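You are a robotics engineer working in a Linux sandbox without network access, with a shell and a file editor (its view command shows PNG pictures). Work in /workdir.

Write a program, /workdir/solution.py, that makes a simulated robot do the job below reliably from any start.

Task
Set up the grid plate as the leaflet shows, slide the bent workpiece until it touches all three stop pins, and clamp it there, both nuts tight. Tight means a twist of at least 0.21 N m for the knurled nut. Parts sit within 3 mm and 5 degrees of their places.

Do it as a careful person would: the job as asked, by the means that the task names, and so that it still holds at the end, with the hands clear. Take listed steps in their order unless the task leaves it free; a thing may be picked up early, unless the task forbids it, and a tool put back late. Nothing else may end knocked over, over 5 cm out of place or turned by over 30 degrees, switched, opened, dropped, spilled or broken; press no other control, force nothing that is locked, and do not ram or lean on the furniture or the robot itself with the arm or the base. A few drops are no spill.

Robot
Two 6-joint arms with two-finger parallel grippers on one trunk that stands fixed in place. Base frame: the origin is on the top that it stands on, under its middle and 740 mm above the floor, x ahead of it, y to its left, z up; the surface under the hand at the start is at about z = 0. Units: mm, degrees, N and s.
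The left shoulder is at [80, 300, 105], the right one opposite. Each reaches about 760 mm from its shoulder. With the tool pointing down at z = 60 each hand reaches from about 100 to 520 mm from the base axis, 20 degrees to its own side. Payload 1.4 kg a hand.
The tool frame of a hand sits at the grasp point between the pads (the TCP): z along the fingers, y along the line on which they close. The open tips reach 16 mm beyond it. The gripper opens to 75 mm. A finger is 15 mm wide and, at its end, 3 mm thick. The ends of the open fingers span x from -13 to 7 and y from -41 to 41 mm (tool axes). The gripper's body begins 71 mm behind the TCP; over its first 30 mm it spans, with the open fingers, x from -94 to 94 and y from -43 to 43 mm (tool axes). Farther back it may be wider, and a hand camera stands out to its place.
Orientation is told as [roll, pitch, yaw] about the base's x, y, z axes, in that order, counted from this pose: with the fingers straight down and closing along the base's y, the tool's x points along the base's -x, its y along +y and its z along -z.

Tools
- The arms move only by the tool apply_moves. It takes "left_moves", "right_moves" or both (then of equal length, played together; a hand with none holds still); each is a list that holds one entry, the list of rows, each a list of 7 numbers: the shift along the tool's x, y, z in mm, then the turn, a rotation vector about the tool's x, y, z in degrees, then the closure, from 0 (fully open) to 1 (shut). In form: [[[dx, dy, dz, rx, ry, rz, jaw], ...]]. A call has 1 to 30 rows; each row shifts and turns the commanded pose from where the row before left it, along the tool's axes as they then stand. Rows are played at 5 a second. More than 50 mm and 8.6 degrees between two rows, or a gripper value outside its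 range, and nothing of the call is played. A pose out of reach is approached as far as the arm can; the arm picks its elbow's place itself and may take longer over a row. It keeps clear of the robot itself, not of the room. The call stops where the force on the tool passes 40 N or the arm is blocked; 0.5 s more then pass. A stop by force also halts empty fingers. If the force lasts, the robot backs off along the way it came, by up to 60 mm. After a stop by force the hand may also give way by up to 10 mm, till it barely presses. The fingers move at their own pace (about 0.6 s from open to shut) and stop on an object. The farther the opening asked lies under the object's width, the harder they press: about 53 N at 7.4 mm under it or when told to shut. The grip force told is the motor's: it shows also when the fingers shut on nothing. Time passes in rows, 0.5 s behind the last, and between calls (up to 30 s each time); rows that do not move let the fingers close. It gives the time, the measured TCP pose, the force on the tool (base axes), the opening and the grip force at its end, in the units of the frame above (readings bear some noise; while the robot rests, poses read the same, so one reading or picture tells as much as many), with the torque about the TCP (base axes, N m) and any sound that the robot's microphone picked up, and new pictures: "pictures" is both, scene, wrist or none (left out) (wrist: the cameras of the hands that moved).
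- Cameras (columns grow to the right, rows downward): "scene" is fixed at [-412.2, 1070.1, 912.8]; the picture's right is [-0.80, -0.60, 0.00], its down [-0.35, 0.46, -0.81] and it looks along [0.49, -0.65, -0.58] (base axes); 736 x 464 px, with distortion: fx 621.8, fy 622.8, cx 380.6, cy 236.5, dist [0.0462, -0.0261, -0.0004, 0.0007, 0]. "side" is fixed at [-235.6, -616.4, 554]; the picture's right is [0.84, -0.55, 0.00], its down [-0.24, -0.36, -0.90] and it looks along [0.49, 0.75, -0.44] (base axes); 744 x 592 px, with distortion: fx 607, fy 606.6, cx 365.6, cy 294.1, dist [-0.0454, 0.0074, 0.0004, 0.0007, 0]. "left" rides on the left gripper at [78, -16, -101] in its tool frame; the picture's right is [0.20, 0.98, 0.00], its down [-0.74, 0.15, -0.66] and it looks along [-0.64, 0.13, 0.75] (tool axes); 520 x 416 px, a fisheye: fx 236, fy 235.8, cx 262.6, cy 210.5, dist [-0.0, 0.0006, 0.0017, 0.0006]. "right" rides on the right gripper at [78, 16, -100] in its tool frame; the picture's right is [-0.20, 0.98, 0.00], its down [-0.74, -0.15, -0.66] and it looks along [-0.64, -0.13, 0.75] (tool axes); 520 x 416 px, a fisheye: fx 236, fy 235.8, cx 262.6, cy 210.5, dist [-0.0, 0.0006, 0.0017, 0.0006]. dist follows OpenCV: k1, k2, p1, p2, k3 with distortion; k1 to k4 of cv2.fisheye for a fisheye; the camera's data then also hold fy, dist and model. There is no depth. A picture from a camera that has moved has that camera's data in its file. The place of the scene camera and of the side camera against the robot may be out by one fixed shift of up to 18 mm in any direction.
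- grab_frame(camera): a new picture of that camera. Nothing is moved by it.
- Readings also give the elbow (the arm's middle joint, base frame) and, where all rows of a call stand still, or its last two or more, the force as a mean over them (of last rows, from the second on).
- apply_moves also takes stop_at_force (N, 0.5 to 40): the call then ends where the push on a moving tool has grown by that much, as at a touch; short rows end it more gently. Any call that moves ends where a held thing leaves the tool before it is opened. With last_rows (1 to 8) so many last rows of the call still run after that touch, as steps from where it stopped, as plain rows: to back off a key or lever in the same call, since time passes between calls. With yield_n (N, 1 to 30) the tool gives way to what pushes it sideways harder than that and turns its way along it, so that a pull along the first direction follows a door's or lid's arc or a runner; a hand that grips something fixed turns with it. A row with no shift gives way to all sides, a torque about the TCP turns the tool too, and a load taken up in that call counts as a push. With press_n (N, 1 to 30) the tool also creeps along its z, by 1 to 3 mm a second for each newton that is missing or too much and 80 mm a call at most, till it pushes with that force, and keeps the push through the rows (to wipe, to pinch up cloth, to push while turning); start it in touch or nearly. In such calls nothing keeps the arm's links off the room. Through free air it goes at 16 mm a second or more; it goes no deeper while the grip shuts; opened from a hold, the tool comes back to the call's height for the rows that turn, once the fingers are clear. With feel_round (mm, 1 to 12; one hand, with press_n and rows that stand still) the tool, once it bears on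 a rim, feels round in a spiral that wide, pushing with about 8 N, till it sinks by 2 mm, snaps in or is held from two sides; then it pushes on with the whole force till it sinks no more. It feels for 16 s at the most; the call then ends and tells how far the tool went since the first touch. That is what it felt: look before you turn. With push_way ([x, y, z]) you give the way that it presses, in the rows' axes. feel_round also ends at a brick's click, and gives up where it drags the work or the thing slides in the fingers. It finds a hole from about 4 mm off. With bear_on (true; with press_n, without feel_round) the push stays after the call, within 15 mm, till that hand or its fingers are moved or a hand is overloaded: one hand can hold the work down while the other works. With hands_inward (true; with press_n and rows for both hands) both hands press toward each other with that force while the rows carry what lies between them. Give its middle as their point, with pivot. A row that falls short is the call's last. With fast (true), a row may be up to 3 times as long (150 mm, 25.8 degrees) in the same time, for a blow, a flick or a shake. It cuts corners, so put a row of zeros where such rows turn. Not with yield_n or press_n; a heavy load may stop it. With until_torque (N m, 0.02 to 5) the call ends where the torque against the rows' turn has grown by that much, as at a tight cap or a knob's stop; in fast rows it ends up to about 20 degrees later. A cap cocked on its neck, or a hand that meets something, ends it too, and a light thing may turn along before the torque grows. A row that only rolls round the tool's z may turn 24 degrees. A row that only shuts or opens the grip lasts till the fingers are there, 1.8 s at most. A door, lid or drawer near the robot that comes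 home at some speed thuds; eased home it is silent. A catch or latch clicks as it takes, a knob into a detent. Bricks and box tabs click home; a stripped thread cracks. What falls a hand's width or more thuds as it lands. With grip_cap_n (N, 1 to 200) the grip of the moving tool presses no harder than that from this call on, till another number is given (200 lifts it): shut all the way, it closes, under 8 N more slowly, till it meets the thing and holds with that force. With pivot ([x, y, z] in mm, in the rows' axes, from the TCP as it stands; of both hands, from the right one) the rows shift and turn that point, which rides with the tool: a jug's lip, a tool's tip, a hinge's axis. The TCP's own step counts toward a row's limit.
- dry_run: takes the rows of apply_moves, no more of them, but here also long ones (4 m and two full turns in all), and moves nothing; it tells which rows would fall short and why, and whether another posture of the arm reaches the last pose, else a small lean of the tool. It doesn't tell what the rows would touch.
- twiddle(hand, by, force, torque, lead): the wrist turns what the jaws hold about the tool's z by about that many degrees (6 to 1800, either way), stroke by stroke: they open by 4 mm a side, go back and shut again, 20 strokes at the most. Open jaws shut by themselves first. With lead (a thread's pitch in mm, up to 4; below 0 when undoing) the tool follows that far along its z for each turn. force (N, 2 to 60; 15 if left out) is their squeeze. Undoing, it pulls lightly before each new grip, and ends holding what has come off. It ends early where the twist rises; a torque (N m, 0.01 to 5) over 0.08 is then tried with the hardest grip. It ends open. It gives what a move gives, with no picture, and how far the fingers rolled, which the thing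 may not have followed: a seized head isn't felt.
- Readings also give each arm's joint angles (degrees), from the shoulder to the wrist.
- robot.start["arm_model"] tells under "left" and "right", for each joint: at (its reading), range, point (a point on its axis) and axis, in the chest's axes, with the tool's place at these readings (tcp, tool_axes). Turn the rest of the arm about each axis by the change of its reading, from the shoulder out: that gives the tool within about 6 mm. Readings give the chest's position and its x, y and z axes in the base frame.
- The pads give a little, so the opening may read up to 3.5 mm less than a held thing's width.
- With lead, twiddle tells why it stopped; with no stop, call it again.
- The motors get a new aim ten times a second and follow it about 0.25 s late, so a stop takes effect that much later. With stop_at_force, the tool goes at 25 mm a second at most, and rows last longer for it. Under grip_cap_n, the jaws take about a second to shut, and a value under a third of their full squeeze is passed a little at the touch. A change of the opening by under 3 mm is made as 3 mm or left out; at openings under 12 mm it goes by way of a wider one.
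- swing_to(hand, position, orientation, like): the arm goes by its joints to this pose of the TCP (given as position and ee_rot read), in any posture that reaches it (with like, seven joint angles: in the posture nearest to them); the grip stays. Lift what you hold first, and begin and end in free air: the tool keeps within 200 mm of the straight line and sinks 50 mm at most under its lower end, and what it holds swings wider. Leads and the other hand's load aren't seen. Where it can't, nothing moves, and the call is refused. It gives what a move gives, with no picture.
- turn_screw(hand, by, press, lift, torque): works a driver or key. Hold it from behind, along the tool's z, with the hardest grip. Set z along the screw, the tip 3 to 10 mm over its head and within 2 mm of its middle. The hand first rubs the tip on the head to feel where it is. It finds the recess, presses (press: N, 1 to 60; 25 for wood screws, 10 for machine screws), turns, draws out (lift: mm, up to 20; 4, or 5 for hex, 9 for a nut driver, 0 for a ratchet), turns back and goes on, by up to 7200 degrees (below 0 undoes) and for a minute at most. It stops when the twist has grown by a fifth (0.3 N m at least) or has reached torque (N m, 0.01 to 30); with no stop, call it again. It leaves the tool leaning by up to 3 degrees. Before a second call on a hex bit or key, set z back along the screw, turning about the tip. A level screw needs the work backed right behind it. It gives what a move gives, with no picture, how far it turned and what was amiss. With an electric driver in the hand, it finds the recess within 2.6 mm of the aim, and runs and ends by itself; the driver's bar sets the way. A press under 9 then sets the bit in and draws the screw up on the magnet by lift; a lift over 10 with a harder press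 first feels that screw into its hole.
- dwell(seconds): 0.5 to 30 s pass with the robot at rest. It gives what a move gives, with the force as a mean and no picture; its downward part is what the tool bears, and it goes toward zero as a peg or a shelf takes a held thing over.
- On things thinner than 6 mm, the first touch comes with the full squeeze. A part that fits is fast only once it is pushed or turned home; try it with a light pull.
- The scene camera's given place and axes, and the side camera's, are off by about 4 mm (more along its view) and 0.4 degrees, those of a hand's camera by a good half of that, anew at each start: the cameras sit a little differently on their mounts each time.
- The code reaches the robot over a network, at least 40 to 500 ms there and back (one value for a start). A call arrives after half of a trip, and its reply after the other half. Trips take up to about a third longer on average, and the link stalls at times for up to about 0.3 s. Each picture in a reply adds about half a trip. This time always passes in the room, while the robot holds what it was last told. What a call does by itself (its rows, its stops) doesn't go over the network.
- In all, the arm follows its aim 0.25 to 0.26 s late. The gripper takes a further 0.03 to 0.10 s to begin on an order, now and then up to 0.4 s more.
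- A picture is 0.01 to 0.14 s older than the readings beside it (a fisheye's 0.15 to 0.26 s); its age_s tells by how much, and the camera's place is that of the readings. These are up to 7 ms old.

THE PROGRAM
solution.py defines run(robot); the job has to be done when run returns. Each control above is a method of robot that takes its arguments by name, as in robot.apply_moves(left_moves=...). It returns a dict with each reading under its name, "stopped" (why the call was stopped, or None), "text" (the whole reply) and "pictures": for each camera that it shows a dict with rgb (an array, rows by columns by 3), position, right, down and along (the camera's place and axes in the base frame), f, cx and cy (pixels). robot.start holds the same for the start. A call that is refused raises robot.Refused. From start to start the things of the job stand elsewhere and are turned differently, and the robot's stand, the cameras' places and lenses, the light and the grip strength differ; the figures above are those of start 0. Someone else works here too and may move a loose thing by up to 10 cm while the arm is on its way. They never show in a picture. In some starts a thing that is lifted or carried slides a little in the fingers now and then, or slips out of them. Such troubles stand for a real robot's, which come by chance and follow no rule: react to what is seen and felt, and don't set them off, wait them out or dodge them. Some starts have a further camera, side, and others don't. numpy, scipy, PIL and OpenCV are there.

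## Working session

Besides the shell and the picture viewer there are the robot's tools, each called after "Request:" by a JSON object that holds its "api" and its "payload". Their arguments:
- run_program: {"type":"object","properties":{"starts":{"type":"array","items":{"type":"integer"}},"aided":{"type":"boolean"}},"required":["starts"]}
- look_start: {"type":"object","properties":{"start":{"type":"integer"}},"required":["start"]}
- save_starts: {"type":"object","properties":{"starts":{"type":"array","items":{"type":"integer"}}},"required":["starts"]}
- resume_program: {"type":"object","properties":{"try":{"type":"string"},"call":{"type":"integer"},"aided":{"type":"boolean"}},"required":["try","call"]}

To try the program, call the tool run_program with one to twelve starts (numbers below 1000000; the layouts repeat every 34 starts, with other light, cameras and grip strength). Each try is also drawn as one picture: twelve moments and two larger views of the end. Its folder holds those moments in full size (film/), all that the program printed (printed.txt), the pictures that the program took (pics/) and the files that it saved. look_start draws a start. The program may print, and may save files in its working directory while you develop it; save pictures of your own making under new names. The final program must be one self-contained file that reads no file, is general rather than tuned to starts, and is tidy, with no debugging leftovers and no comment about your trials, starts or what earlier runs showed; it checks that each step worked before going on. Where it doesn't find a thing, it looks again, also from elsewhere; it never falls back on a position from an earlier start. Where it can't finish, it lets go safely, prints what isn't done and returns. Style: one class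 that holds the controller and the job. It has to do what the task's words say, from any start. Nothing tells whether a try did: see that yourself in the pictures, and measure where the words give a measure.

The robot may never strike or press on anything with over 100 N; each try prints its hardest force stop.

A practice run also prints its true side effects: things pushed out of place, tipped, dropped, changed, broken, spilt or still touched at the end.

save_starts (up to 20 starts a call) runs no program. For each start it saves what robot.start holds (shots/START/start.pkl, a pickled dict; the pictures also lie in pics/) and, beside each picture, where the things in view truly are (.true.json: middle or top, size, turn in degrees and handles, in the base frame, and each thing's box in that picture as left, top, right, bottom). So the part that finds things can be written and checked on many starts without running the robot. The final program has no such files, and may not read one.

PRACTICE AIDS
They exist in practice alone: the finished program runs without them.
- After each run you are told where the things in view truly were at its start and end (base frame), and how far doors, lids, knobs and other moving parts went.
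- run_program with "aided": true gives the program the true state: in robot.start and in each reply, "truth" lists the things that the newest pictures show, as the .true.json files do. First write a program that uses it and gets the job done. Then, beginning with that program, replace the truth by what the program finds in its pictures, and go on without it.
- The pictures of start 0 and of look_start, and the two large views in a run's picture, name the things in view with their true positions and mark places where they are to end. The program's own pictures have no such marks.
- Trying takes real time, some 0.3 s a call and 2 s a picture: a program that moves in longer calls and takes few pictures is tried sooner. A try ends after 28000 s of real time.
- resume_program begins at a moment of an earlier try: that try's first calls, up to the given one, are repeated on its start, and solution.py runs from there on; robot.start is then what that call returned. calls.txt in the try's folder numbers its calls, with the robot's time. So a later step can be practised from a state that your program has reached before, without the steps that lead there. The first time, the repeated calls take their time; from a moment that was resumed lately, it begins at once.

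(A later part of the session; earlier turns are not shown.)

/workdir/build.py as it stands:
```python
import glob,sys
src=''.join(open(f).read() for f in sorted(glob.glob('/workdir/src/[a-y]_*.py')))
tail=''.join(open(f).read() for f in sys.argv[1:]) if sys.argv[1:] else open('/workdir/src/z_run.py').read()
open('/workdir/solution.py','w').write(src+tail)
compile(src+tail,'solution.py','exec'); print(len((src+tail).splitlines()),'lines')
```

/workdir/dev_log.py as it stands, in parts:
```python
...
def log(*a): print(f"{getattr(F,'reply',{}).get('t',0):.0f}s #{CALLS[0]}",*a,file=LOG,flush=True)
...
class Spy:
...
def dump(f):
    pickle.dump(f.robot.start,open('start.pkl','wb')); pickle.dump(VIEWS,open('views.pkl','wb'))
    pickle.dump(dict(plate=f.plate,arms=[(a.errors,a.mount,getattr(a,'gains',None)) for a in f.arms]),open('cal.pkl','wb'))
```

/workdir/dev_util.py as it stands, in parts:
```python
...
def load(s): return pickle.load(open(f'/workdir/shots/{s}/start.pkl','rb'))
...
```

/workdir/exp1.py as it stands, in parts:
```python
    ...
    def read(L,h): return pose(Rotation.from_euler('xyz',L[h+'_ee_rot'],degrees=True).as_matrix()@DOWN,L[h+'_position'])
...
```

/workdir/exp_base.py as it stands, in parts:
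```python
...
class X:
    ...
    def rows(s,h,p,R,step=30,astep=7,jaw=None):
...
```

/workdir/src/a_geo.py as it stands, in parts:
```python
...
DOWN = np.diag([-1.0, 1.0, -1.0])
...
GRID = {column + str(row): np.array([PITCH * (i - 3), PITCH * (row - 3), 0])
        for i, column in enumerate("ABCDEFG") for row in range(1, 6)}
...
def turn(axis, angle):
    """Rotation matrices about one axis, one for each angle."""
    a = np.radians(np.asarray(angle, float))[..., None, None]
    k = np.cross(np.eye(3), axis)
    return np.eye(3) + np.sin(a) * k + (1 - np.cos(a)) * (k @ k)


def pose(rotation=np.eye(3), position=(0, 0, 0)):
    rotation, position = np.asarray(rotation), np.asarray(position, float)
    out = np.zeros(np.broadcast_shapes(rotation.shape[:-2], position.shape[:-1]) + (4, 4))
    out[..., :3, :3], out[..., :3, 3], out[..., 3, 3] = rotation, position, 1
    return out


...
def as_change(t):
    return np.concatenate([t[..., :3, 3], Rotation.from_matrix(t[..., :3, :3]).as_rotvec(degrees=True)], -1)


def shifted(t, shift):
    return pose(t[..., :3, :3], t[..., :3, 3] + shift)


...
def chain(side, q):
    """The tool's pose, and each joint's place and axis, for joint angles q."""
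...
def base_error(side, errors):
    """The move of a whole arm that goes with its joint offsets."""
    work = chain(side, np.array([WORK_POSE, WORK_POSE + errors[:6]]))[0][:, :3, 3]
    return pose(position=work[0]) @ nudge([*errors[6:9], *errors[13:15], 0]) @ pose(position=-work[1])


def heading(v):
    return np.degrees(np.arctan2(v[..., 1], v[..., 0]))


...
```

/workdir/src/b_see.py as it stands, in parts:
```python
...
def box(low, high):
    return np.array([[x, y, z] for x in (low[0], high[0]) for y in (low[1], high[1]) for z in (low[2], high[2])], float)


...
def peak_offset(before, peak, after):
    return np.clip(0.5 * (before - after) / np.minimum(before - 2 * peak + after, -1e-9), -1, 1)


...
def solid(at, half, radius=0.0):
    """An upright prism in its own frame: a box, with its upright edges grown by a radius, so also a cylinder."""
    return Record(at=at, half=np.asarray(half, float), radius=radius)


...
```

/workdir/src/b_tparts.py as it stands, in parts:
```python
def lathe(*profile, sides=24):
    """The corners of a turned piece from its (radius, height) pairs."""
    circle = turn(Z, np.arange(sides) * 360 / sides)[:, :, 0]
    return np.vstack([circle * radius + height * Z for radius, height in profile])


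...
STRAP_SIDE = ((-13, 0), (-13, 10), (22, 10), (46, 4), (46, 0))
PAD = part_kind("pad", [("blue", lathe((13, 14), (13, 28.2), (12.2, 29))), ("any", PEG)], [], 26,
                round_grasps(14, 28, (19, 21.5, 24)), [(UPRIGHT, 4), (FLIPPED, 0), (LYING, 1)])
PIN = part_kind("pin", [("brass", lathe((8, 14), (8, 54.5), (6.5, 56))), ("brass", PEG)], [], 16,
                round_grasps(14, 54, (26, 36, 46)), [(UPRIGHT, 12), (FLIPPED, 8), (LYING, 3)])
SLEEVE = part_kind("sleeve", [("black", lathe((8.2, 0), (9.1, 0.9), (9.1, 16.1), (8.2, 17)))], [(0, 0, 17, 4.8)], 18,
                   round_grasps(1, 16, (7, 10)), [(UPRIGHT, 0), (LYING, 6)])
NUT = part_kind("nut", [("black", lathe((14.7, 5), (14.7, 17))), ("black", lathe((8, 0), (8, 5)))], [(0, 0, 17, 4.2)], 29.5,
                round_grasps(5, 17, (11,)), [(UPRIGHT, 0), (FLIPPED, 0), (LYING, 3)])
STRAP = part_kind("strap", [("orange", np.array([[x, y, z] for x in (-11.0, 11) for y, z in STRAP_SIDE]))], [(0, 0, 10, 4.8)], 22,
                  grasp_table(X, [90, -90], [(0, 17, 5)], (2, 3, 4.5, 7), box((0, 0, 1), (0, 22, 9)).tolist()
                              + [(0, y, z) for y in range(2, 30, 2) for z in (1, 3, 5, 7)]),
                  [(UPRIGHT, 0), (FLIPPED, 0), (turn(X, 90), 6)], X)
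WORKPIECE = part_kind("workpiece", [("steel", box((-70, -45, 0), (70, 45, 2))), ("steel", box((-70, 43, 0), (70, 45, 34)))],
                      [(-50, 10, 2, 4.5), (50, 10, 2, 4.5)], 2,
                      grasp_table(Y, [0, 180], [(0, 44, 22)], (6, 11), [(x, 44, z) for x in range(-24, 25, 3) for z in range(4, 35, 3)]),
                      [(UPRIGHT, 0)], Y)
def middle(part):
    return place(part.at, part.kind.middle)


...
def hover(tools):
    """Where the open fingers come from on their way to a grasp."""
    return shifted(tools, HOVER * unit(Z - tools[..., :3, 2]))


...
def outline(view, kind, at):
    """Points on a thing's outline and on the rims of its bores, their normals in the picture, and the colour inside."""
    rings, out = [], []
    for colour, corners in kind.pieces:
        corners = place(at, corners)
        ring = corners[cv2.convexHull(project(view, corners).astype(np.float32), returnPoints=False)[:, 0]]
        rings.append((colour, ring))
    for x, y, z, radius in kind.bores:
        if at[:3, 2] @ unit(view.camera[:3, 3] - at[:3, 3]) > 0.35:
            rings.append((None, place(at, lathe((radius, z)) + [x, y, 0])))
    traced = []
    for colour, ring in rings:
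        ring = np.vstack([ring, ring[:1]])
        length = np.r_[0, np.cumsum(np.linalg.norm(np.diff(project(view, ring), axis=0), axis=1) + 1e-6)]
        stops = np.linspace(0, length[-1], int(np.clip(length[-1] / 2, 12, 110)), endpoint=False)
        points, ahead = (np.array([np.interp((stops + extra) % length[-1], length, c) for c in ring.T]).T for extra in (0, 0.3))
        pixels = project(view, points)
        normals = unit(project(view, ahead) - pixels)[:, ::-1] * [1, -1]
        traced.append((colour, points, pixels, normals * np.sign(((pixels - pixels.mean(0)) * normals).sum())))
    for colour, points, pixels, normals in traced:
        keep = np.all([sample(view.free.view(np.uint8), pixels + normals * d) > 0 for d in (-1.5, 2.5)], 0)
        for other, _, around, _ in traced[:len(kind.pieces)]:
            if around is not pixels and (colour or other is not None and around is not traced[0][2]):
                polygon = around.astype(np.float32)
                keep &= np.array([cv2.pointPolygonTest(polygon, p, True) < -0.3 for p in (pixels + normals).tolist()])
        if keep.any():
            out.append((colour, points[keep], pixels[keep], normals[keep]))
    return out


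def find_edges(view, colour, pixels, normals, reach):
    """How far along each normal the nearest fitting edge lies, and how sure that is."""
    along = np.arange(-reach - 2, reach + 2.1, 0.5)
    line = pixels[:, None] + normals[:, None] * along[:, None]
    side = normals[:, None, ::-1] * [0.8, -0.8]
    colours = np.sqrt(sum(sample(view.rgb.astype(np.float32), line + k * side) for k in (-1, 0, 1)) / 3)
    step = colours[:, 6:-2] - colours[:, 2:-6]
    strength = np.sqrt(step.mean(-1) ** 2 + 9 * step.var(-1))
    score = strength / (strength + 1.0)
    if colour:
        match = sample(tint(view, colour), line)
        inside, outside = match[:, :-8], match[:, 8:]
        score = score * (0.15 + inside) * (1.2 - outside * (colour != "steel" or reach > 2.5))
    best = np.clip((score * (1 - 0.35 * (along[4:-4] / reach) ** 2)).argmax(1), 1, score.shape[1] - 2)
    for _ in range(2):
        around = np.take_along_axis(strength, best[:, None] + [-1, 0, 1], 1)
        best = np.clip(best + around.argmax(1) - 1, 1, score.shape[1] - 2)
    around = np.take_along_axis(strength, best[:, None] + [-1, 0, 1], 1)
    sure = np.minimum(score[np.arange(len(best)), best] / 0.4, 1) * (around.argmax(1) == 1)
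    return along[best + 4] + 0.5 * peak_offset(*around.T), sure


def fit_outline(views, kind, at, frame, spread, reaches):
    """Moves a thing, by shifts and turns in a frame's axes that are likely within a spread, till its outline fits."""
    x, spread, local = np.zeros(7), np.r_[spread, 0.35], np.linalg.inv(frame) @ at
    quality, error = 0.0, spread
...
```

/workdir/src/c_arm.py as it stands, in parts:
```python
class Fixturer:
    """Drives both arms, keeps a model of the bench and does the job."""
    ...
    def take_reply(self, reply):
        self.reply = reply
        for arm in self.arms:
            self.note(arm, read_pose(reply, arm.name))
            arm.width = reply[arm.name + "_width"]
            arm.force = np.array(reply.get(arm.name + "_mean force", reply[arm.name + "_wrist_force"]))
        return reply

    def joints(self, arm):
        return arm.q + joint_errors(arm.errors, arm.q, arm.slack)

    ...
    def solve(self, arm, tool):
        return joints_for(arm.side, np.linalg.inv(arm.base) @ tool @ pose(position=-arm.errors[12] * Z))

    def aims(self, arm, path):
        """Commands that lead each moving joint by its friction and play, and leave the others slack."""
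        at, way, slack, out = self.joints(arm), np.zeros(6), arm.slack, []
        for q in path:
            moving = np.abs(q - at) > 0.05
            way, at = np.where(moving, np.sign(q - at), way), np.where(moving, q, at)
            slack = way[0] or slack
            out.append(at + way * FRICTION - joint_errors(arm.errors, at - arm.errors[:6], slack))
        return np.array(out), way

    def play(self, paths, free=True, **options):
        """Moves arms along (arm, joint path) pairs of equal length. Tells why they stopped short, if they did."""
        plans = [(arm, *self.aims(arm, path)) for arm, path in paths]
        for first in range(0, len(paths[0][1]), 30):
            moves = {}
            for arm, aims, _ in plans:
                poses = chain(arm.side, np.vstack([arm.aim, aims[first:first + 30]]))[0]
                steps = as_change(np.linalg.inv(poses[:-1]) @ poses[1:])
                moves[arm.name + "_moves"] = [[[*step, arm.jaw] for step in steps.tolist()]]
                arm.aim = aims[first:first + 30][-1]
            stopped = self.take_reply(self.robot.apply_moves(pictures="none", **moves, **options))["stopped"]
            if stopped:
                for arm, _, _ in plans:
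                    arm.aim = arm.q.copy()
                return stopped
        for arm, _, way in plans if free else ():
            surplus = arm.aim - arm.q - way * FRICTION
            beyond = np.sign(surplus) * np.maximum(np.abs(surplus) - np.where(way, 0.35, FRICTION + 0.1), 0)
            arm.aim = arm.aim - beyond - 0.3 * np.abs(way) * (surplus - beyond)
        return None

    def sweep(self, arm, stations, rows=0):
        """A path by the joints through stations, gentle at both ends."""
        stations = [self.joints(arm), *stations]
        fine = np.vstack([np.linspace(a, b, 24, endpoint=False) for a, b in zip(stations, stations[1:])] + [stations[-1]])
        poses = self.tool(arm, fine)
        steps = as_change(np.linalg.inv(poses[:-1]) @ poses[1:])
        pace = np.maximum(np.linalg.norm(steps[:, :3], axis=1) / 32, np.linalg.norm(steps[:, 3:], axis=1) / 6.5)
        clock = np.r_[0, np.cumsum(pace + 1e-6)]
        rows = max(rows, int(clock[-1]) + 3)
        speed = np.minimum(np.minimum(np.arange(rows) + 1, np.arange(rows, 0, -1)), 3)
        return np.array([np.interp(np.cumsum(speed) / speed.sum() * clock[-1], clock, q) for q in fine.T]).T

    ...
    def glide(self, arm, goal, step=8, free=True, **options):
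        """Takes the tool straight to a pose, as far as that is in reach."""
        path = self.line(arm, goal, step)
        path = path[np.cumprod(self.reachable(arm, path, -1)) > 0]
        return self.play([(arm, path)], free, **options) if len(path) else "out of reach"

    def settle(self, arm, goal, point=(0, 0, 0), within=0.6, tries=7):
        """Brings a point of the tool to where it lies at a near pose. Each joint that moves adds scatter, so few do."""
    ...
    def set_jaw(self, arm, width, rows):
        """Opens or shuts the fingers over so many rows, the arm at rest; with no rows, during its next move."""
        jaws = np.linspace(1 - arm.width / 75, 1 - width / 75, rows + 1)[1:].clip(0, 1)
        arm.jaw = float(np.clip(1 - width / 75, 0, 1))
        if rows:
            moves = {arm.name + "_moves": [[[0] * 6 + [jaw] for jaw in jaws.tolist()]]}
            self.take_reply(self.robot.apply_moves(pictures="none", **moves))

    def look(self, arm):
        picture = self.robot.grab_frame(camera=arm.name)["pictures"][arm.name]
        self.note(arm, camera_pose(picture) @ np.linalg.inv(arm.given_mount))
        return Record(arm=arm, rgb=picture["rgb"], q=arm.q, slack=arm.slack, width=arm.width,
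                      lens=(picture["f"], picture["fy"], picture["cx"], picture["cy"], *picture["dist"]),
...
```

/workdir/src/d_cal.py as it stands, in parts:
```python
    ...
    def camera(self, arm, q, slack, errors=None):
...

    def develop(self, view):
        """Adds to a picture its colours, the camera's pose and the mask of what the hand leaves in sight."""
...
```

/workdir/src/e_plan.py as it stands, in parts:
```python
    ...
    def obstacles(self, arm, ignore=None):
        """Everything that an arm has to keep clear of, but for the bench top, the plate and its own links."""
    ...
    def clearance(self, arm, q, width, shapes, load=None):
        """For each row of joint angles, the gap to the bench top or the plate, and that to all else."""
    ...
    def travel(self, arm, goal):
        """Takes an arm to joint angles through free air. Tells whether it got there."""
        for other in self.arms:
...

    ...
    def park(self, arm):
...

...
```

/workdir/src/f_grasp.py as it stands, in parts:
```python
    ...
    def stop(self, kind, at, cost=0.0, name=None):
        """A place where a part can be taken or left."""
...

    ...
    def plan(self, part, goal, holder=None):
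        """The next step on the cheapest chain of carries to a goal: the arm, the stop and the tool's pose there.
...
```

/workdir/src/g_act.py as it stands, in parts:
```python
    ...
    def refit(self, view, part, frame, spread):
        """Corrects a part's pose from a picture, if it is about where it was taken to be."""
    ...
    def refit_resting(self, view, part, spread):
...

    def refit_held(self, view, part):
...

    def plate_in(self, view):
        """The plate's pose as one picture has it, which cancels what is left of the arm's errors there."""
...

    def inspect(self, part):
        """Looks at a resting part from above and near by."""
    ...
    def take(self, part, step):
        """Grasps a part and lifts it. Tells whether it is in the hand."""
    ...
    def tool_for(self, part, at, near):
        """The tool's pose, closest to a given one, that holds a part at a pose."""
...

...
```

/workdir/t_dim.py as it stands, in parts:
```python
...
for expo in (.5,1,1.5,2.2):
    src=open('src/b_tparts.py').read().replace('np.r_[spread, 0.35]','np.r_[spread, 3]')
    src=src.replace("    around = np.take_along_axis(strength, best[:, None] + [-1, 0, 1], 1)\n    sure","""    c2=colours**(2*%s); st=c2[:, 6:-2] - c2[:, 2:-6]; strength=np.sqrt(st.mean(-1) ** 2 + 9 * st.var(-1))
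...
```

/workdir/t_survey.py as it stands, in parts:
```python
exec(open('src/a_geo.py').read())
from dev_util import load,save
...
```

```bash
cd /workdir && python - <<'E'
def sub(path,a,b):
    s=open(path).read(); assert s.count(a)==1,(path,a,s.count(a)); open(path,'w').write(s.replace(a,b))
p='src/b_tparts.py'
sub(p,'''    step = colours[:, 6:-2] - colours[:, 2:-6]
    strength = np.sqrt(step.mean(-1) ** 2 + 9 * step.var(-1))
''','''    steps = np.array([values[:, 6:-2] - values[:, 2:-6] for values in (colours, colours ** 3.6)])
    strength, sharp = np.sqrt(steps.mean(-1) ** 2 + 9 * steps.var(-1))
''')
sub(p,'''    for _ in range(2):
        around = np.take_along_axis(strength, best[:, None] + [-1, 0, 1], 1)
        best = np.clip(best + around.argmax(1) - 1, 1, score.shape[1] - 2)
    around = np.take_along_axis(strength, best[:, None] + [-1, 0, 1], 1)
    sure = np.minimum(score[np.arange(len(best)), best] / 0.4, 1) * (around.argmax(1) == 1)
    return along[best + 4] + 0.5 * peak_offset(*around.T), sure
''','''    sure = np.minimum(score[np.arange(len(best)), best] / 0.4, 1)
    for values in (strength, sharp, sharp, sharp):
        around = np.take_along_axis(values, best[:, None] + [-1, 0, 1], 1)
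        best = np.clip(best + around.argmax(1) - 1, 1, score.shape[1] - 2)
    around = np.take_along_axis(sharp, best[:, None] + [-1, 0, 1], 1)
    return along[best + 4] + 0.5 * peak_offset(*around.T), sure * (around.argmax(1) == 1)
''')
sub(p,"lathe((13, 14), (13, 28.2), (12.2, 29))","lathe((12.8, 14), (12.8, 28.1), (11.9, 29))")
sub(p,"lathe((8, 14), (8, 54.5), (6.5, 56))","lathe((7.85, 14), (7.85, 54.4), (6.3, 56))")
sub(p,"lathe((8.2, 0), (9.1, 0.9), (9.1, 16.1), (8.2, 17))","lathe((8.7, 0), (9.45, 0.7), (9.45, 16.3), (8.7, 17))")
sub(p,"lathe((14.7, 5), (14.7, 17))","lathe((15, 5), (15, 17))")
sub(p,"[(0, 0, 17, 4.8)], 18,","[(0, 0, 17, 4.8)], 18.7,")
sub(p,"[(0, 17, 5)], (2, 3, 4.5, 7), box((0, 0, 1), (0, 22, 9)).tolist()\n                              + [(0, y, z) for y in range(2, 30, 2) for z in (1, 3, 5, 7)]),",
 "[(0, 3, 5)], (2, 3, 4.5, 7),\n                              [(0, y, z) for y in range(-12, 23, 2) for z in range(1, 10, 2)]),")
E
cat > exp6.py <<'E'
def run(robot):
    global F
    spy=Spy(robot); now=robot.start; spy.start=pickle.load(open('/workdir/runs/012_start0/start.pkl','rb'))
    F=f=Fixturer(spy); c=pickle.load(open('/workdir/runs/012_start0/cal.pkl','rb')); f.plate=c['plate']
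    for a,(e,m,g) in zip(f.arms,c['arms']): a.errors,a.mount,a.gains=e,m,g; a.base=base_error(a.side,e)
    f.take_reply(now)
    for a in f.arms: a.aim=a.q.copy(); a.jaw=1-a.width/75
    try: body(f)
    finally: dump(f)
def state(f,arm,tool,what):
    r=f.reply; log(what,'d',f.tool(arm)[:3,3]-tool[:3,3],'lag',np.round(arm.aim-arm.q,2).tolist(),'F',arm.force,'T',r[arm.name+'_wrist_torque'],'w',arm.width,'q6 %.0f'%arm.q[5])
def body(f):
    for kind,name,z in [(PAD,'C3',-14),(PAD,'E3',-14),(PAD,'D2',-14),(PIN,'B3',-14),(PIN,'C4',-14),(PIN,'E4',-14),(WORKPIECE,'D3',15),(SLEEVE,'C1',0),(SLEEVE,'E1',0),(STRAP,'C1',27),(STRAP,'E1',17)]:
        f.parts.append(Record(kind=kind,grip=None,at=f.plate@pose(position=GRID[name]+z*Z+([2,-17,0] if kind is WORKPIECE else 0))))
    f.furniture.append(solid(pose(position=(600,190,0)),(110,220,260)))
    part=Record(kind=NUT,grip=None,at=pose(position=(301,-62,0))); f.parts.append(part)
    goal=f.stop(NUT,f.plate@pose(position=GRID['E1']+27*Z),name='E1')
    f.inspect(part); step=f.plan(part,goal); assert f.take(part,step)
    arm=step.arm; step=f.plan(part,goal,arm); assert step.stop is goal
    shapes=f.obstacles(arm); ring=goal.at@pose(turn(Z,np.arange(-180,180,15)))@np.linalg.inv(part.grip); q=f.solve(arm,ring)
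    log(np.c_[q,f.clearance(arm,q,40,shapes)[1]].round())
    tool=ring[np.argmin(np.abs(q[:,5]-50))]
    f.travel(arm,f.solve(arm,shifted(tool,goal.rise*Z))); v=f.develop(f.look(arm)); f.refit_held(v,part)
    at=f.plate_in(v)@np.linalg.inv(f.plate)@goal.at; tool=f.tool_for(part,at,tool)
    f.glide(arm,shifted(tool,19*Z),5); f.settle(arm,shifted(tool,17*Z),part.grip[:3,3],.4)
    for k in range(8):
        q=f.joints(arm); r=np.hypot(*(f.tool(arm)[:2,3]-[60,300*arm.side]))-20
        f.play([(arm,[q+[0,np.degrees(2/r),0,0,0,0]])],False); state(f,arm,tool,'down')
        if arm.force[2]>6: break
    v=f.develop(f.look(arm)); f.refit_held(v,part)
    z=f.tool(arm)[2,3]-tool[2,3]
    def ring(angles,z): return f.solve(arm,at@pose(turn(Z,angles),np.multiply.outer(z+0*angles,Z))@np.linalg.inv(at)@tool)
    for k in range(4):
        f.play([(arm,ring(np.linspace(0,-100,15)[1:],z-2.5))],False); state(f,arm,tool,'turned')
        if k==0:
            f.play([(arm,ring(np.array([-100.,-100]),z+3))],False); state(f,arm,tool,'pulled')
            f.play([(arm,ring(np.array([-100.,-100]),z-1))],False); state(f,arm,tool,'back')
        f.set_jaw(arm,40,2); v=f.develop(f.look(arm)); part.at=f.tool(arm)@part.grip; f.refit_resting(v,part,1.5); log('nut',as_change(np.linalg.inv(f.plate_in(v)@pose(position=GRID['E1']))@part.at))
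        f.play([(arm,ring(np.linspace(-100,0,15)[1:],z))]); state(f,arm,tool,'returned'); f.set_jaw(arm,0,3); state(f,arm,tool,'shut')
        if arm.width<20: break
E
python build.py dev_log.py exp6.py; sed -n 273,276p runs/012_start0/calls.txt
```

```text
1234 lines
273 494.3 s apply_moves
274 494.4 s grab_frame
275 499.0 s apply_moves
276 499.1 s grab_frame
```

Request:
{"api": "resume_program", "payload": {"try": "012_start0", "call": 274}}

```text
start 0: the program crashed; ended at 535 s after 24 calls; force stops 0; side effects: fx nut0 is still touched; picture: runs/013_start0/film.png
truly, at the start (base frame, mm): rest pad middle [460.0, 477.0, 15.0], turned -156.0 degrees; rest pad middle [392.0, 191.0, 15.0], turned 142.0 degrees; rest pad middle [393.0, 279.0, 15.0], turned 138.0 degrees; stop pin middle [277.0, 598.0, 28.0], turned -51.0 degrees; stop pin middle [181.0, 339.0, 28.0], turned 46.0 degrees; stop pin middle [431.0, 413.0, 28.0], turned 0.0 degrees; bent steel workpiece middle [395.0, -64.0, 17.0], turned -92.0 degrees; spacer sleeve middle [84.0, 55.0, 9.0], turned -154.0 degrees; clamp strap middle [328.0, -189.0, 5.0], turned 97.0 degrees; spacer sleeve middle [101.0, 182.0, 9.0], turned 32.0 degrees; clamp strap middle [177.0, -117.0, 5.0], turned 48.0 degrees; knurled nut middle [303.0, -60.0, 9.0], turned 98.0 degrees; knurled nut middle [56.0, 130.0, 9.0], turned 21.0 degrees; leaflet middle [571.0, 192.0, 133.0], turned -94.0 degrees; parts bin middle [590.0, -320.0, 63.0], turned -87.0 degrees; rubber mallet middle [630.0, 620.0, 29.0], turned -82.0 degrees
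truly, at the end (base frame, mm): rest pad middle [260.0, 220.0, 23.0], turned 165.0 degrees; rest pad middle [260.0, 140.0, 23.0], turned 136.0 degrees; rest pad middle [220.0, 180.0, 23.0], turned 120.0 degrees; stop pin middle [260.0, 260.0, 36.0], turned -164.0 degrees; stop pin middle [300.0, 220.0, 36.0], turned -60.0 degrees; stop pin middle [300.0, 140.0, 36.0], turned -44.0 degrees; bent steel workpiece middle [244.0, 177.0, 54.0], turned -89.0 degrees; spacer sleeve middle [179.0, 220.0, 31.0], turned 92.0 degrees; clamp strap middle [197.0, 220.0, 56.0], turned -93.0 degrees; spacer sleeve middle [180.0, 140.0, 31.0], turned -59.0 degrees; clamp strap middle [197.0, 140.0, 44.0], turned -90.0 degrees; knurled nut middle [178.0, 140.0, 72.0], turned -96.0 degrees; knurled nut middle [56.0, 130.0, 9.0], turned 21.0 degrees; leaflet middle [571.0, 192.0, 133.0], turned -94.0 degrees
Traceback (most recent call last):
  File "solution.py", line 1202, in run
    try: body(f)
         ~~~~^^^
  File "solution.py", line 1228, in body
    f.play([(arm,ring(np.linspace(0,-100,15)[1:],z-2.5))],False); state(f,arm,tool,'turned')
    ~~~~~~^^^^^^^^^^^^^^^^^^^^^^^^^^^^^^^^^^^^^^^^^^^^^^^^^^^^^^
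  File "solution.py", line 638, in play
    stopped = self.take_reply(self.robot.apply_moves(pictures="none", **moves, **options))["stopped"]
                              ~~~~~~~~~~~~~~~~~~~~~~^^^^^^^^^^^^^^^^^^^^^^^^^^^^^^^^^^^^^
  File "solution.py", line 1165, in call
    CALLS[0]+=1; out=getattr(s.r,n)(**k)
                     ~~~~~~~~~~~~~~^^^^^
Refused: row 1 steps farther than a row can; nothing moved
```

```bash
cd /workdir; cut -c1-220 runs/013_start0/log.txt | grep -v "^ \[" ; grep "^ \[" runs/013_start0/log.txt | awk 'NR%2==0'
```

```text
499s #2   fit v0 nut q=0.91 [-0.1  0.1  0.3  0.1 -0.2  0.1  0. ] at [300.9 -61.9  11.3]
499s #2 plan nut  left cost 6.5 stop None [300.9 -61.9   0.3] axis [-0. -0.  1.] toolz [ 0.  0. -1.] q [-60.  43. -19. -23.  -1. -90.] 0.1cpu
514s #6   fit v1 nut q=0.93 [ 0.2 -0.6 -1.3 -0.1  0.1  0.1  0. ] at [301.  -62.4   9.9]
516s #8   settle True [ 0.1 -0.3  0.9]
519s #10   glide  [-1.4  1.4 -4.8] F [-0.5  1.8 -3.4] w 28.4
519s #10 take True w 28.4 [-0.2  0.  20.7]
519s #10 plan nut held left cost 0.3 stop E1 [177.3 138.5  49. ] axis [0. 0. 1.] toolz [ 0.  0. -1.] q [-42.  -4.  32. -27.  -1.  42.] 0.0cpu
519s #10 [[ -52.   -1.   30.  -28.   -1.   -8.    5.]
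526s #12   fit v2 nut q=0.82 [ 0.1  0.3  1.2 -0.3 -0.7 -0.2  0.1] at [177.3 141.5  88.8]
526s #12   plate_in [ 0.4 -1.3 -0.   0.2  0.1 -0.2]
527s #13   glide  [ 1.6 -1.2 -0.8] F [ 1.  -0.1  1.2] w 28.4
528s #14   settle True [-0.2 -0.  -0.4]
529s #15 down d [ 0.1  0.2 14.7] lag [0.07, 0.4, 0.1, -0.0, -0.08, 0.15] F [-1.9  0.2 -0.2] T [0.06, 0.02, 0.02] w 28.4 q6 52
530s #16 down d [-0.2  0.1 13.2] lag [-0.01, 0.54, 0.05, -0.07, 0.07, -0.05] F [-2.1  1.2  1.1] T [0.0, -0.13, 0.05] w 28.4 q6 52
530s #17 down d [ 0.   0.1 13.3] lag [0.04, 0.83, 0.2, -0.17, -0.04, -0.03] F [-2.4  1.5  0.5] T [-0.02, -0.15, 0.01] w 28.4 q6 52
531s #18 down d [-0.   0.1 13.2] lag [-0.01, 0.93, 0.1, -0.09, 0.02, 0.02] F [-3.3  1.5  0.3] T [0.01, -0.17, 0.03] w 28.4 q6 52
532s #19 down d [-0.1  0.2 13.2] lag [-0.0, 1.1, -0.02, 0.0, 0.0, 0.0] F [-2.2 -0.6  0.2] T [0.01, -0.14, 0.05] w 28.4 q6 52
533s #20 down d [-0.   0.1 13.2] lag [0.0, 1.04, 0.03, 0.01, 0.0, -0.0] F [-1.9  0.1  0.7] T [0.05, 0.04, 0.04] w 28.4 q6 52
534s #21 down d [ 0.   0.1 13.1] lag [-0.02, 1.05, 0.0, 0.03, -0.0, 0.02] F [-1.9  0.9  1.1] T [0.06, 0.01, 0.05] w 28.4 q6 52
534s #22 down d [ 0.   0.1 13.1] lag [0.0, 1.07, 0.01, 0.01, 0.0, -0.0] F [-2.3  0.4 -0.1] T [0.07, 0.0, 0.05] w 28.4 q6 52
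534s #23   fit v3 nut q=0.90 [-0.6 -0.   1.  -0.2 -0.9 -0.2  0.2] at [176.5 138.9  71.7]
 [ -47.   -1.   30.  -28.   -1.   17.    6.]
 [ -42.   -4.   32.  -27.   -1.   42.   10.]
 [ -39.   -8.   36.  -27.   -1.   69.    6.]
 [ -38.  -13.   40.  -26.   -1.   99.    5.]
 [ -41.  -18.   43.  -24.   -1.  131.    5.]
 [ -48.  -21.   45.  -23.   -1.  168.    5.]
 [ -55.  -20.   45.  -23.   -1. -155.    6.]
 [ -60.  -17.   42.  -25.   -1. -120.   10.]
 [ -62.  -11.   38.  -26.   -1.  -88.    6.]
 [ -60.   -6.   34.  -27.   -1.  -60.    5.]
 [ -56.   -3.   31.  -28.   -1.  -33.    5.]
```

```bash
cd /workdir && python - <<'E'
def sub(path,a,b):
    s=open(path).read(); assert s.count(a)==1,(path,a,s.count(a)); open(path,'w').write(s.replace(a,b))
p='src/c_arm.py'
sub(p,'''        plans = [(arm, *self.aims(arm, path)) for arm, path in paths]
        for first in range(0, len(paths[0][1]), 30):
            moves = {}
            for arm, aims, _ in plans:
                poses = chain(arm.side, np.vstack([arm.aim, aims[first:first + 30]]))[0]
                steps = as_change(np.linalg.inv(poses[:-1]) @ poses[1:])
                moves[arm.name + "_moves"] = [[[*step, arm.jaw] for step in steps.tolist()]]
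                arm.aim = aims[first:first + 30][-1]
''','''        plans = [(arm, *self.aims(arm, path)) for arm, path in paths]
        limits = (135, 24) if options.get("fast") else (45, 8)
        cuts = np.max([row_lengths(steps_between(chain(arm.side, aims)[0]), *limits) for arm, aims, _ in plans], 0)
        clock = np.concatenate([[0]] + [k + np.linspace(0, 1, int(cut) + 2)[1:] for k, cut in enumerate(cuts)])
        for first in range(0, len(clock) - 1, 30):
            moves = {}
            for arm, aims, _ in plans:
                part = resample(aims, np.arange(len(aims)), clock[first:first + 31])
                moves[arm.name + "_moves"] = [[[*step, arm.jaw] for step in steps_between(chain(arm.side, part)[0]).tolist()]]
                arm.aim = part[-1]
''')
sub(p,"at, way, slack, out = self.joints(arm), np.zeros(6), arm.slack, []","at, way, slack, out = self.joints(arm), np.zeros(6), arm.slack, [arm.aim]")
sub(p,'''        poses = self.tool(arm, fine)
        steps = as_change(np.linalg.inv(poses[:-1]) @ poses[1:])
        pace = np.maximum(np.linalg.norm(steps[:, :3], axis=1) / 32, np.linalg.norm(steps[:, 3:], axis=1) / 6.5)
        clock = np.r_[0, np.cumsum(pace + 1e-6)]
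''','''        clock = np.r_[0, np.cumsum(row_lengths(steps_between(self.tool(arm, fine)), 32, 6.5) + 1e-6)]
''')
sub(p,"        return np.array([np.interp(np.cumsum(speed) / speed.sum() * clock[-1], clock, q) for q in fine.T]).T","        return resample(fine, clock, np.cumsum(speed) / speed.sum() * clock[-1])")
sub('src/a_geo.py','''def shifted(t''','''def steps_between(poses):
    return as_change(np.linalg.inv(poses[:-1]) @ poses[1:])


def row_lengths(steps, shift, angle):
    return np.maximum(np.linalg.norm(steps[:, :3], axis=1) / shift, np.linalg.norm(steps[:, 3:], axis=1) / angle)


def resample(rows, clock, times):
    return np.array([np.interp(times, clock, column) for column in rows.T]).T


def shifted(t''')
sub('src/b_tparts.py',"(np.array([np.interp((stops + extra) % length[-1], length, c) for c in ring.T]).T for extra in (0, 0.3))","(resample(ring, length, (stops + extra) % length[-1]) for extra in (0, 0.3))")
sub('src/b_tparts.py',"lathe((15, 5), (15, 17))","lathe((14.7, 5), (14.7, 17))")
s=open('exp6.py').read()
a=s.index("    f.glide(arm,shifted(tool,19*Z),5)"); b=s.index("    z=f.tool(arm)[2,3]-tool[2,3]")
s=s[:a]+'''    f.glide(arm,shifted(tool,19*Z),5)
    for n in range(2):
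        f.settle(arm,shifted(tool,16.5*Z),part.grip[:3,3],.35)
        q=f.joints(arm); r=np.hypot(*(f.tool(arm)[:2,3]-[60,300*arm.side]))-20
        f.play([(arm,[q+[0,np.degrees(d/r),0,0,0,0] for d in (2,4,6)])],False); state(f,arm,tool,'down')
        v=f.develop(f.look(arm)); P=f.plate_in(v); at=P@np.linalg.inv(f.plate)@goal.at
        part.at=f.tool(arm)@part.grip; ray=middle(part)-v.camera[:3,3]; part.at=shifted(part.at,ray*(42-(np.linalg.inv(P)@part.at)[2,3])/ray[2])
        f.refit(v,part,pose(position=part.at[:3,3]),[2,2,.2,1,1,.1]); part.grip=np.linalg.inv(f.tool(arm))@part.at
        log('nut',as_change(np.linalg.inv(P@pose(position=GRID['E1']))@part.at),part.grip[:3,3]); tool=f.tool_for(part,at,tool)
'''+s[b:]
s=s.replace("    log(np.c_[q,f.clearance(arm,q,40,shapes)[1]].round())\n","")
open('exp6.py','w').write(s)
E
python build.py dev_log.py exp6.py
```

```text
1247 lines
```

Request:
{"api": "resume_program", "payload": {"try": "012_start0", "call": 274}}

```text
start 0: the program ran to its end; ended at 577 s after 48 calls; force stops 0; side effects: fx nut0 is still touched; picture: runs/014_start0/film.png
truly, at the start (base frame, mm): rest pad middle [460.0, 477.0, 15.0], turned -156.0 degrees; rest pad middle [392.0, 191.0, 15.0], turned 142.0 degrees; rest pad middle [393.0, 279.0, 15.0], turned 138.0 degrees; stop pin middle [277.0, 598.0, 28.0], turned -51.0 degrees; stop pin middle [181.0, 339.0, 28.0], turned 46.0 degrees; stop pin middle [431.0, 413.0, 28.0], turned 0.0 degrees; bent steel workpiece middle [395.0, -64.0, 17.0], turned -92.0 degrees; spacer sleeve middle [84.0, 55.0, 9.0], turned -154.0 degrees; clamp strap middle [328.0, -189.0, 5.0], turned 97.0 degrees; spacer sleeve middle [101.0, 182.0, 9.0], turned 32.0 degrees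; clamp strap middle [177.0, -117.0, 5.0], turned 48.0 degrees; knurled nut middle [303.0, -60.0, 9.0], turned 98.0 degrees; knurled nut middle [56.0, 130.0, 9.0], turned 21.0 degrees; leaflet middle [571.0, 192.0, 133.0], turned -94.0 degrees; parts bin middle [590.0, -320.0, 63.0], turned -87.0 degrees; rubber mallet middle [630.0, 620.0, 29.0], turned -82.0 degrees
truly, at the end (base frame, mm): rest pad middle [260.0, 220.0, 23.0], turned 165.0 degrees; stop pin middle [260.0, 260.0, 36.0], turned -164.0 degrees; stop pin middle [300.0, 220.0, 36.0], turned -60.0 degrees; stop pin middle [300.0, 140.0, 36.0], turned -44.0 degrees; bent steel workpiece middle [244.0, 177.0, 54.0], turned -89.0 degrees; spacer sleeve middle [179.0, 220.0, 31.0], turned 92.0 degrees; clamp strap middle [197.0, 220.0, 56.0], turned -93.0 degrees; spacer sleeve middle [180.0, 140.0, 31.0], turned -59.0 degrees; clamp strap middle [197.0, 140.0, 44.0], turned -90.0 degrees; knurled nut middle [180.0, 140.0, 64.0], turned 116.0 degrees; knurled nut middle [56.0, 130.0, 9.0], turned 21.0 degrees; leaflet middle [571.0, 192.0, 133.0], turned -94.0 degrees
```

```bash
cd /workdir; cut -c1-220 runs/014_start0/log.txt | tail -n +8
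```

```text
523s #13   fit v2 nut q=0.73 [ 0.8  0.2  1.5  0.8 -0.7 -0.4 -0.1] at [177.6 139.5  88.9]
523s #13   plate_in [-0.1 -1.6  0.1  0.3  0.1 -0.2]
524s #14   glide  [ 0.5 -1.4 -0.7] F [-0.9  3.  -0.3] w 28.7
525s #15   settle True [ 0.3 -0.   0.5]
526s #16 down d [ 0.5 -0.5 11.1] lag [-0.03, 0.53, 0.07, 0.21, 0.06, -0.08] F [-1.   0.1  0.1] T [-0.03, 0.01, -0.02] w 28.7 q6 52
526s #17   plate_in [-0.1 -1.   0.7  0.2  0.  -0.1]
526s #17   fit v3 nut q=0.86 [ 0.1 -0.  -0.1 -0.4  0.5  0.  -0.9] at [173.2 137.1  75.2]
526s #17 nut [ 1.5 -3.2 41.9 -1.   1.6 59.9] [ 2.5 -0.7 14.8]
532s #24   settle False [-1.1 -0.9  0.7]
533s #25 down d [-1.7 -0.6 12.8] lag [0.14, 0.84, 0.12, -0.16, 0.09, -0.15] F [-7.   1.   0.4] T [-0.27, -0.12, 0.02] w 28.7 q6 53
533s #26   plate_in [-1.7  0.7  1.   0.5  0.2  0. ]
533s #26   fit v4 nut q=0.76 [-0.1 -0.8 -0.1 -0.5  0.5  0.  -0.8] at [173.5 136.6  75. ]
533s #26 nut [ 3.4 -4.6 41.9 -2.3  1.1 61.2] [ 4.2 -1.7 13.1]
537s #27 turned d [-3.7 -2.2 14.1] lag [-0.53, -0.03, 0.58, -1.56, -0.41, -0.37] F [ 2.3 -1.6  5.6] T [0.0, 0.17, 0.12] w 28.7 q6 -32
538s #28 pulled d [-4.  -1.8 14.7] lag [-0.39, 0.48, -1.51, 0.37, -0.23, 0.34] F [-2.2  3.6 -3.9] T [-0.17, 0.26, 0.04] w 28.7 q6 -31
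539s #29 back d [-3.8 -2.3 14.3] lag [-0.39, 0.51, -0.7, -1.42, -0.56, -0.52] F [-3.1  2.9  0.2] T [-0.2, 0.12, 0.05] w 28.7 q6 -31
541s #31   fit v5 nut q=0.81 [-3.2 -3.1 -2.4  0.1  0.1  0.2 -0.5] at [177.  141.1  71. ]
541s #31   plate_in False
541s #31 nut [ -2.9  -0.1  38.    0.6   2.3 -39.4]
545s #32 returned d [ 2.6  3.5 14.7] lag [0.08, -0.25, 0.56, 0.42, -0.69, 0.49] F [ 2.  -2.9  1.4] T [-0.07, 0.05, -0.08] w 39.7 q6 52
546s #33 shut d [ 5.5  0.1 14.6] lag [0.09, -0.17, 0.54, 1.44, -0.45, 0.18] F [ 1.4 -2.5  0.7] T [-0.08, 0.0, -0.06] w 26.1 q6 52
550s #34 turned d [ -2.1 -14.4  14. ] lag [-0.02, 0.02, 0.98, 0.64, 0.64, -1.02] F [ 2.4 -4.4  4.7] T [-0.12, 0.33, 0.11] w 25.8 q6 -31
551s #36   fit v6 nut q=0.77 [-1.4  0.9 -2.7  0.   0.2 -0.  -0.3] at [177.8 140.4  68.9]
551s #36   plate_in False
551s #36 nut [ -1.9   0.7  35.9   1.2   0.4 -40.3]
555s #37 returned d [ 0.7  2.7 14.4] lag [0.23, -0.37, 0.56, 0.27, -0.69, 0.36] F [-0.2 -0.1 -1. ] T [-0.11, 0.02, -0.1] w 40.0 q6 52
556s #38 shut d [ 3.2 -1.5 14.1] lag [0.2, -0.41, 0.56, 1.37, -0.1, 0.21] F [ 0.9 -2.4  0.3] T [-0.08, -0.01, -0.04] w 28.1 q6 52
560s #39 turned d [ -3.  -11.6  13.8] lag [-0.22, -0.06, 0.91, 0.02, 0.75, -0.63] F [ 2.8 -5.5  5.3] T [-0.06, 0.39, 0.15] w 28.1 q6 -31
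561s #41   fit v7 nut q=0.80 [-0.2 -0.5 -1.3  0.2  0.1  0.2 -0.3] at [177.4 140.6  69.2]
561s #41   plate_in False
561s #41 nut [ -2.2   0.3  36.3   0.5   0.7 -39.9]
565s #42 returned d [ 0.3  2.2 14.3] lag [0.12, -0.28, 0.43, 0.47, -0.7, 0.7] F [ 2.9 -5.8  1.1] T [0.02, 0.01, -0.11] w 40.0 q6 51
567s #43 shut d [ 2.9 -1.4 14.3] lag [0.14, -0.22, 0.46, 1.4, -0.36, 0.28] F [ 0.8 -3.   0.6] T [0.09, 0.02, -0.03] w 28.1 q6 52
571s #44 turned d [ -2.8 -11.5  14. ] lag [-0.31, 0.02, 0.9, 0.03, 0.8, -0.54] F [ 1.2 -4.3  3. ] T [-0.1, -0.03, 0.12] w 28.1 q6 -31
572s #46   fit v8 nut q=0.81 [-0.3 -0.5 -2.   0.2  0.1 -0.  -0.3] at [177.6 140.4  68.9]
572s #46   plate_in False
572s #46 nut [ -2.    0.5  35.9   0.7   0.5 -40. ]
576s #47 returned d [ 0.1  1.8 14.4] lag [0.2, -0.2, 0.4, 0.52, -0.7, 0.62] F [ 2.  -2.3  0.3] T [-0.07, 0.0, -0.1] w 40.0 q6 52
578s #48 shut d [ 2.3 -1.4 14.5] lag [0.24, -0.21, 0.48, 1.25, -0.4, 0.18] F [ 0.6 -0.9  0.5] T [-0.02, 0.0, -0.07] w 28.1 q6 52
```

```bash
cd /workdir && python - <<'E'
s=open('exp6.py').read()
a=s.index("    for n in range(2):")
s=s[:a]+'''    for n in range(4):
        f.settle(arm,shifted(tool,16.5*Z),part.grip[:3,3],.35)
        q=f.joints(arm); r=np.hypot(*(f.tool(arm)[:2,3]-[60,300*arm.side]))-20
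        f.play([(arm,[q+[0,np.degrees(d/r),0,0,0,0] for d in (2,4,6,8,10)])],False); state(f,arm,tool,'down')
        if f.tool(arm)[2,3]-tool[2,3]<11.5: break
        tool=shifted(tool,[.8,0,0])
    z=f.tool(arm)[2,3]-tool[2,3]; tool0=tool
    centre=at@pose(turn(Z,heading((np.linalg.inv(at)@tool)[:3,0])+180)@DOWN,[0,0,20.])
    def ring(angles,z,t): return f.solve(arm,at@pose(turn(Z,angles),np.multiply.outer(z+0*angles,Z))@np.linalg.inv(at)@t)
    def dz(): return (np.linalg.inv(at)@f.tool(arm))[:3,3]
    for k in range(16):
        a0=0 if k==0 else 50
        st=f.play([(arm,ring(np.linspace(a0,-140,int((140+a0)/7)+1)[1:],z-1,tool))],False,until_torque=.25); state(f,arm,tool,f'turned {st} {dz()}')
        if st:
            for j in range(7):
                a=heading((np.linalg.inv(at)@f.tool(arm))[:3,0])-heading((np.linalg.inv(at)@tool)[:3,0])
                f.play([(arm,ring(np.array([a-1-j,a-2-2*j]),z-1,tool))],False); state(f,arm,tool,f'more {dz()}')
                if abs(f.reply[arm.name+'_wrist_torque'][2])>.9: break
            f.play([(arm,[f.joints(arm)])],False)
        f.set_jaw(arm,42,2); tool=centre; part.grip=arm.held=None
        if st: break
        z-=.5 if k else 0
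        f.play([(arm,ring(np.linspace(-140,50,28)[1:],z,tool))]); 
        if k%3==0:
            v=f.develop(f.look(arm)); part.at=shifted(at,z*Z); f.refit_resting(v,part,.3); log('nut',as_change(np.linalg.inv(f.plate_in(v)@pose(position=GRID['E1']))@part.at),'z',z)
        f.set_jaw(arm,0,3)
    f.glide(arm,hover(f.tool(arm))); f.look(arm); f.park(arm)
'''
open('exp6.py','w').write(s)
E
python build.py dev_log.py exp6.py
```

```text
1256 lines
```

Request:
{"api": "resume_program", "payload": {"try": "012_start0", "call": 274}}

```text
start 0: the program ran to its end; ended at 762 s after 83 calls; force stops 0; side effects: none; picture: runs/015_start0/film.png
truly, at the start (base frame, mm): rest pad middle [460.0, 477.0, 15.0], turned -156.0 degrees; rest pad middle [392.0, 191.0, 15.0], turned 142.0 degrees; rest pad middle [393.0, 279.0, 15.0], turned 138.0 degrees; stop pin middle [277.0, 598.0, 28.0], turned -51.0 degrees; stop pin middle [181.0, 339.0, 28.0], turned 46.0 degrees; stop pin middle [431.0, 413.0, 28.0], turned 0.0 degrees; bent steel workpiece middle [395.0, -64.0, 17.0], turned -92.0 degrees; spacer sleeve middle [84.0, 55.0, 9.0], turned -154.0 degrees; clamp strap middle [328.0, -189.0, 5.0], turned 97.0 degrees; spacer sleeve middle [101.0, 182.0, 9.0], turned 32.0 degrees; clamp strap middle [177.0, -117.0, 5.0], turned 48.0 degrees; knurled nut middle [303.0, -60.0, 9.0], turned 98.0 degrees; knurled nut middle [56.0, 130.0, 9.0], turned 21.0 degrees; leaflet middle [571.0, 192.0, 133.0], turned -94.0 degrees; parts bin middle [590.0, -320.0, 63.0], turned -87.0 degrees; rubber mallet middle [630.0, 620.0, 29.0], turned -82.0 degrees
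truly, at the end (base frame, mm): rest pad middle [260.0, 220.0, 23.0], turned 165.0 degrees; stop pin middle [260.0, 260.0, 36.0], turned -164.0 degrees; stop pin middle [300.0, 220.0, 36.0], turned -60.0 degrees; stop pin middle [300.0, 140.0, 36.0], turned -44.0 degrees; bent steel workpiece middle [244.0, 177.0, 54.0], turned -89.0 degrees; spacer sleeve middle [179.0, 220.0, 31.0], turned 92.0 degrees; clamp strap middle [197.0, 220.0, 56.0], turned -93.0 degrees; spacer sleeve middle [180.0, 140.0, 31.0], turned -59.0 degrees; clamp strap middle [197.0, 140.0, 44.0], turned -90.0 degrees; knurled nut middle [180.0, 140.0, 58.0], turned 38.0 degrees; knurled nut middle [56.0, 130.0, 9.0], turned 21.0 degrees
```

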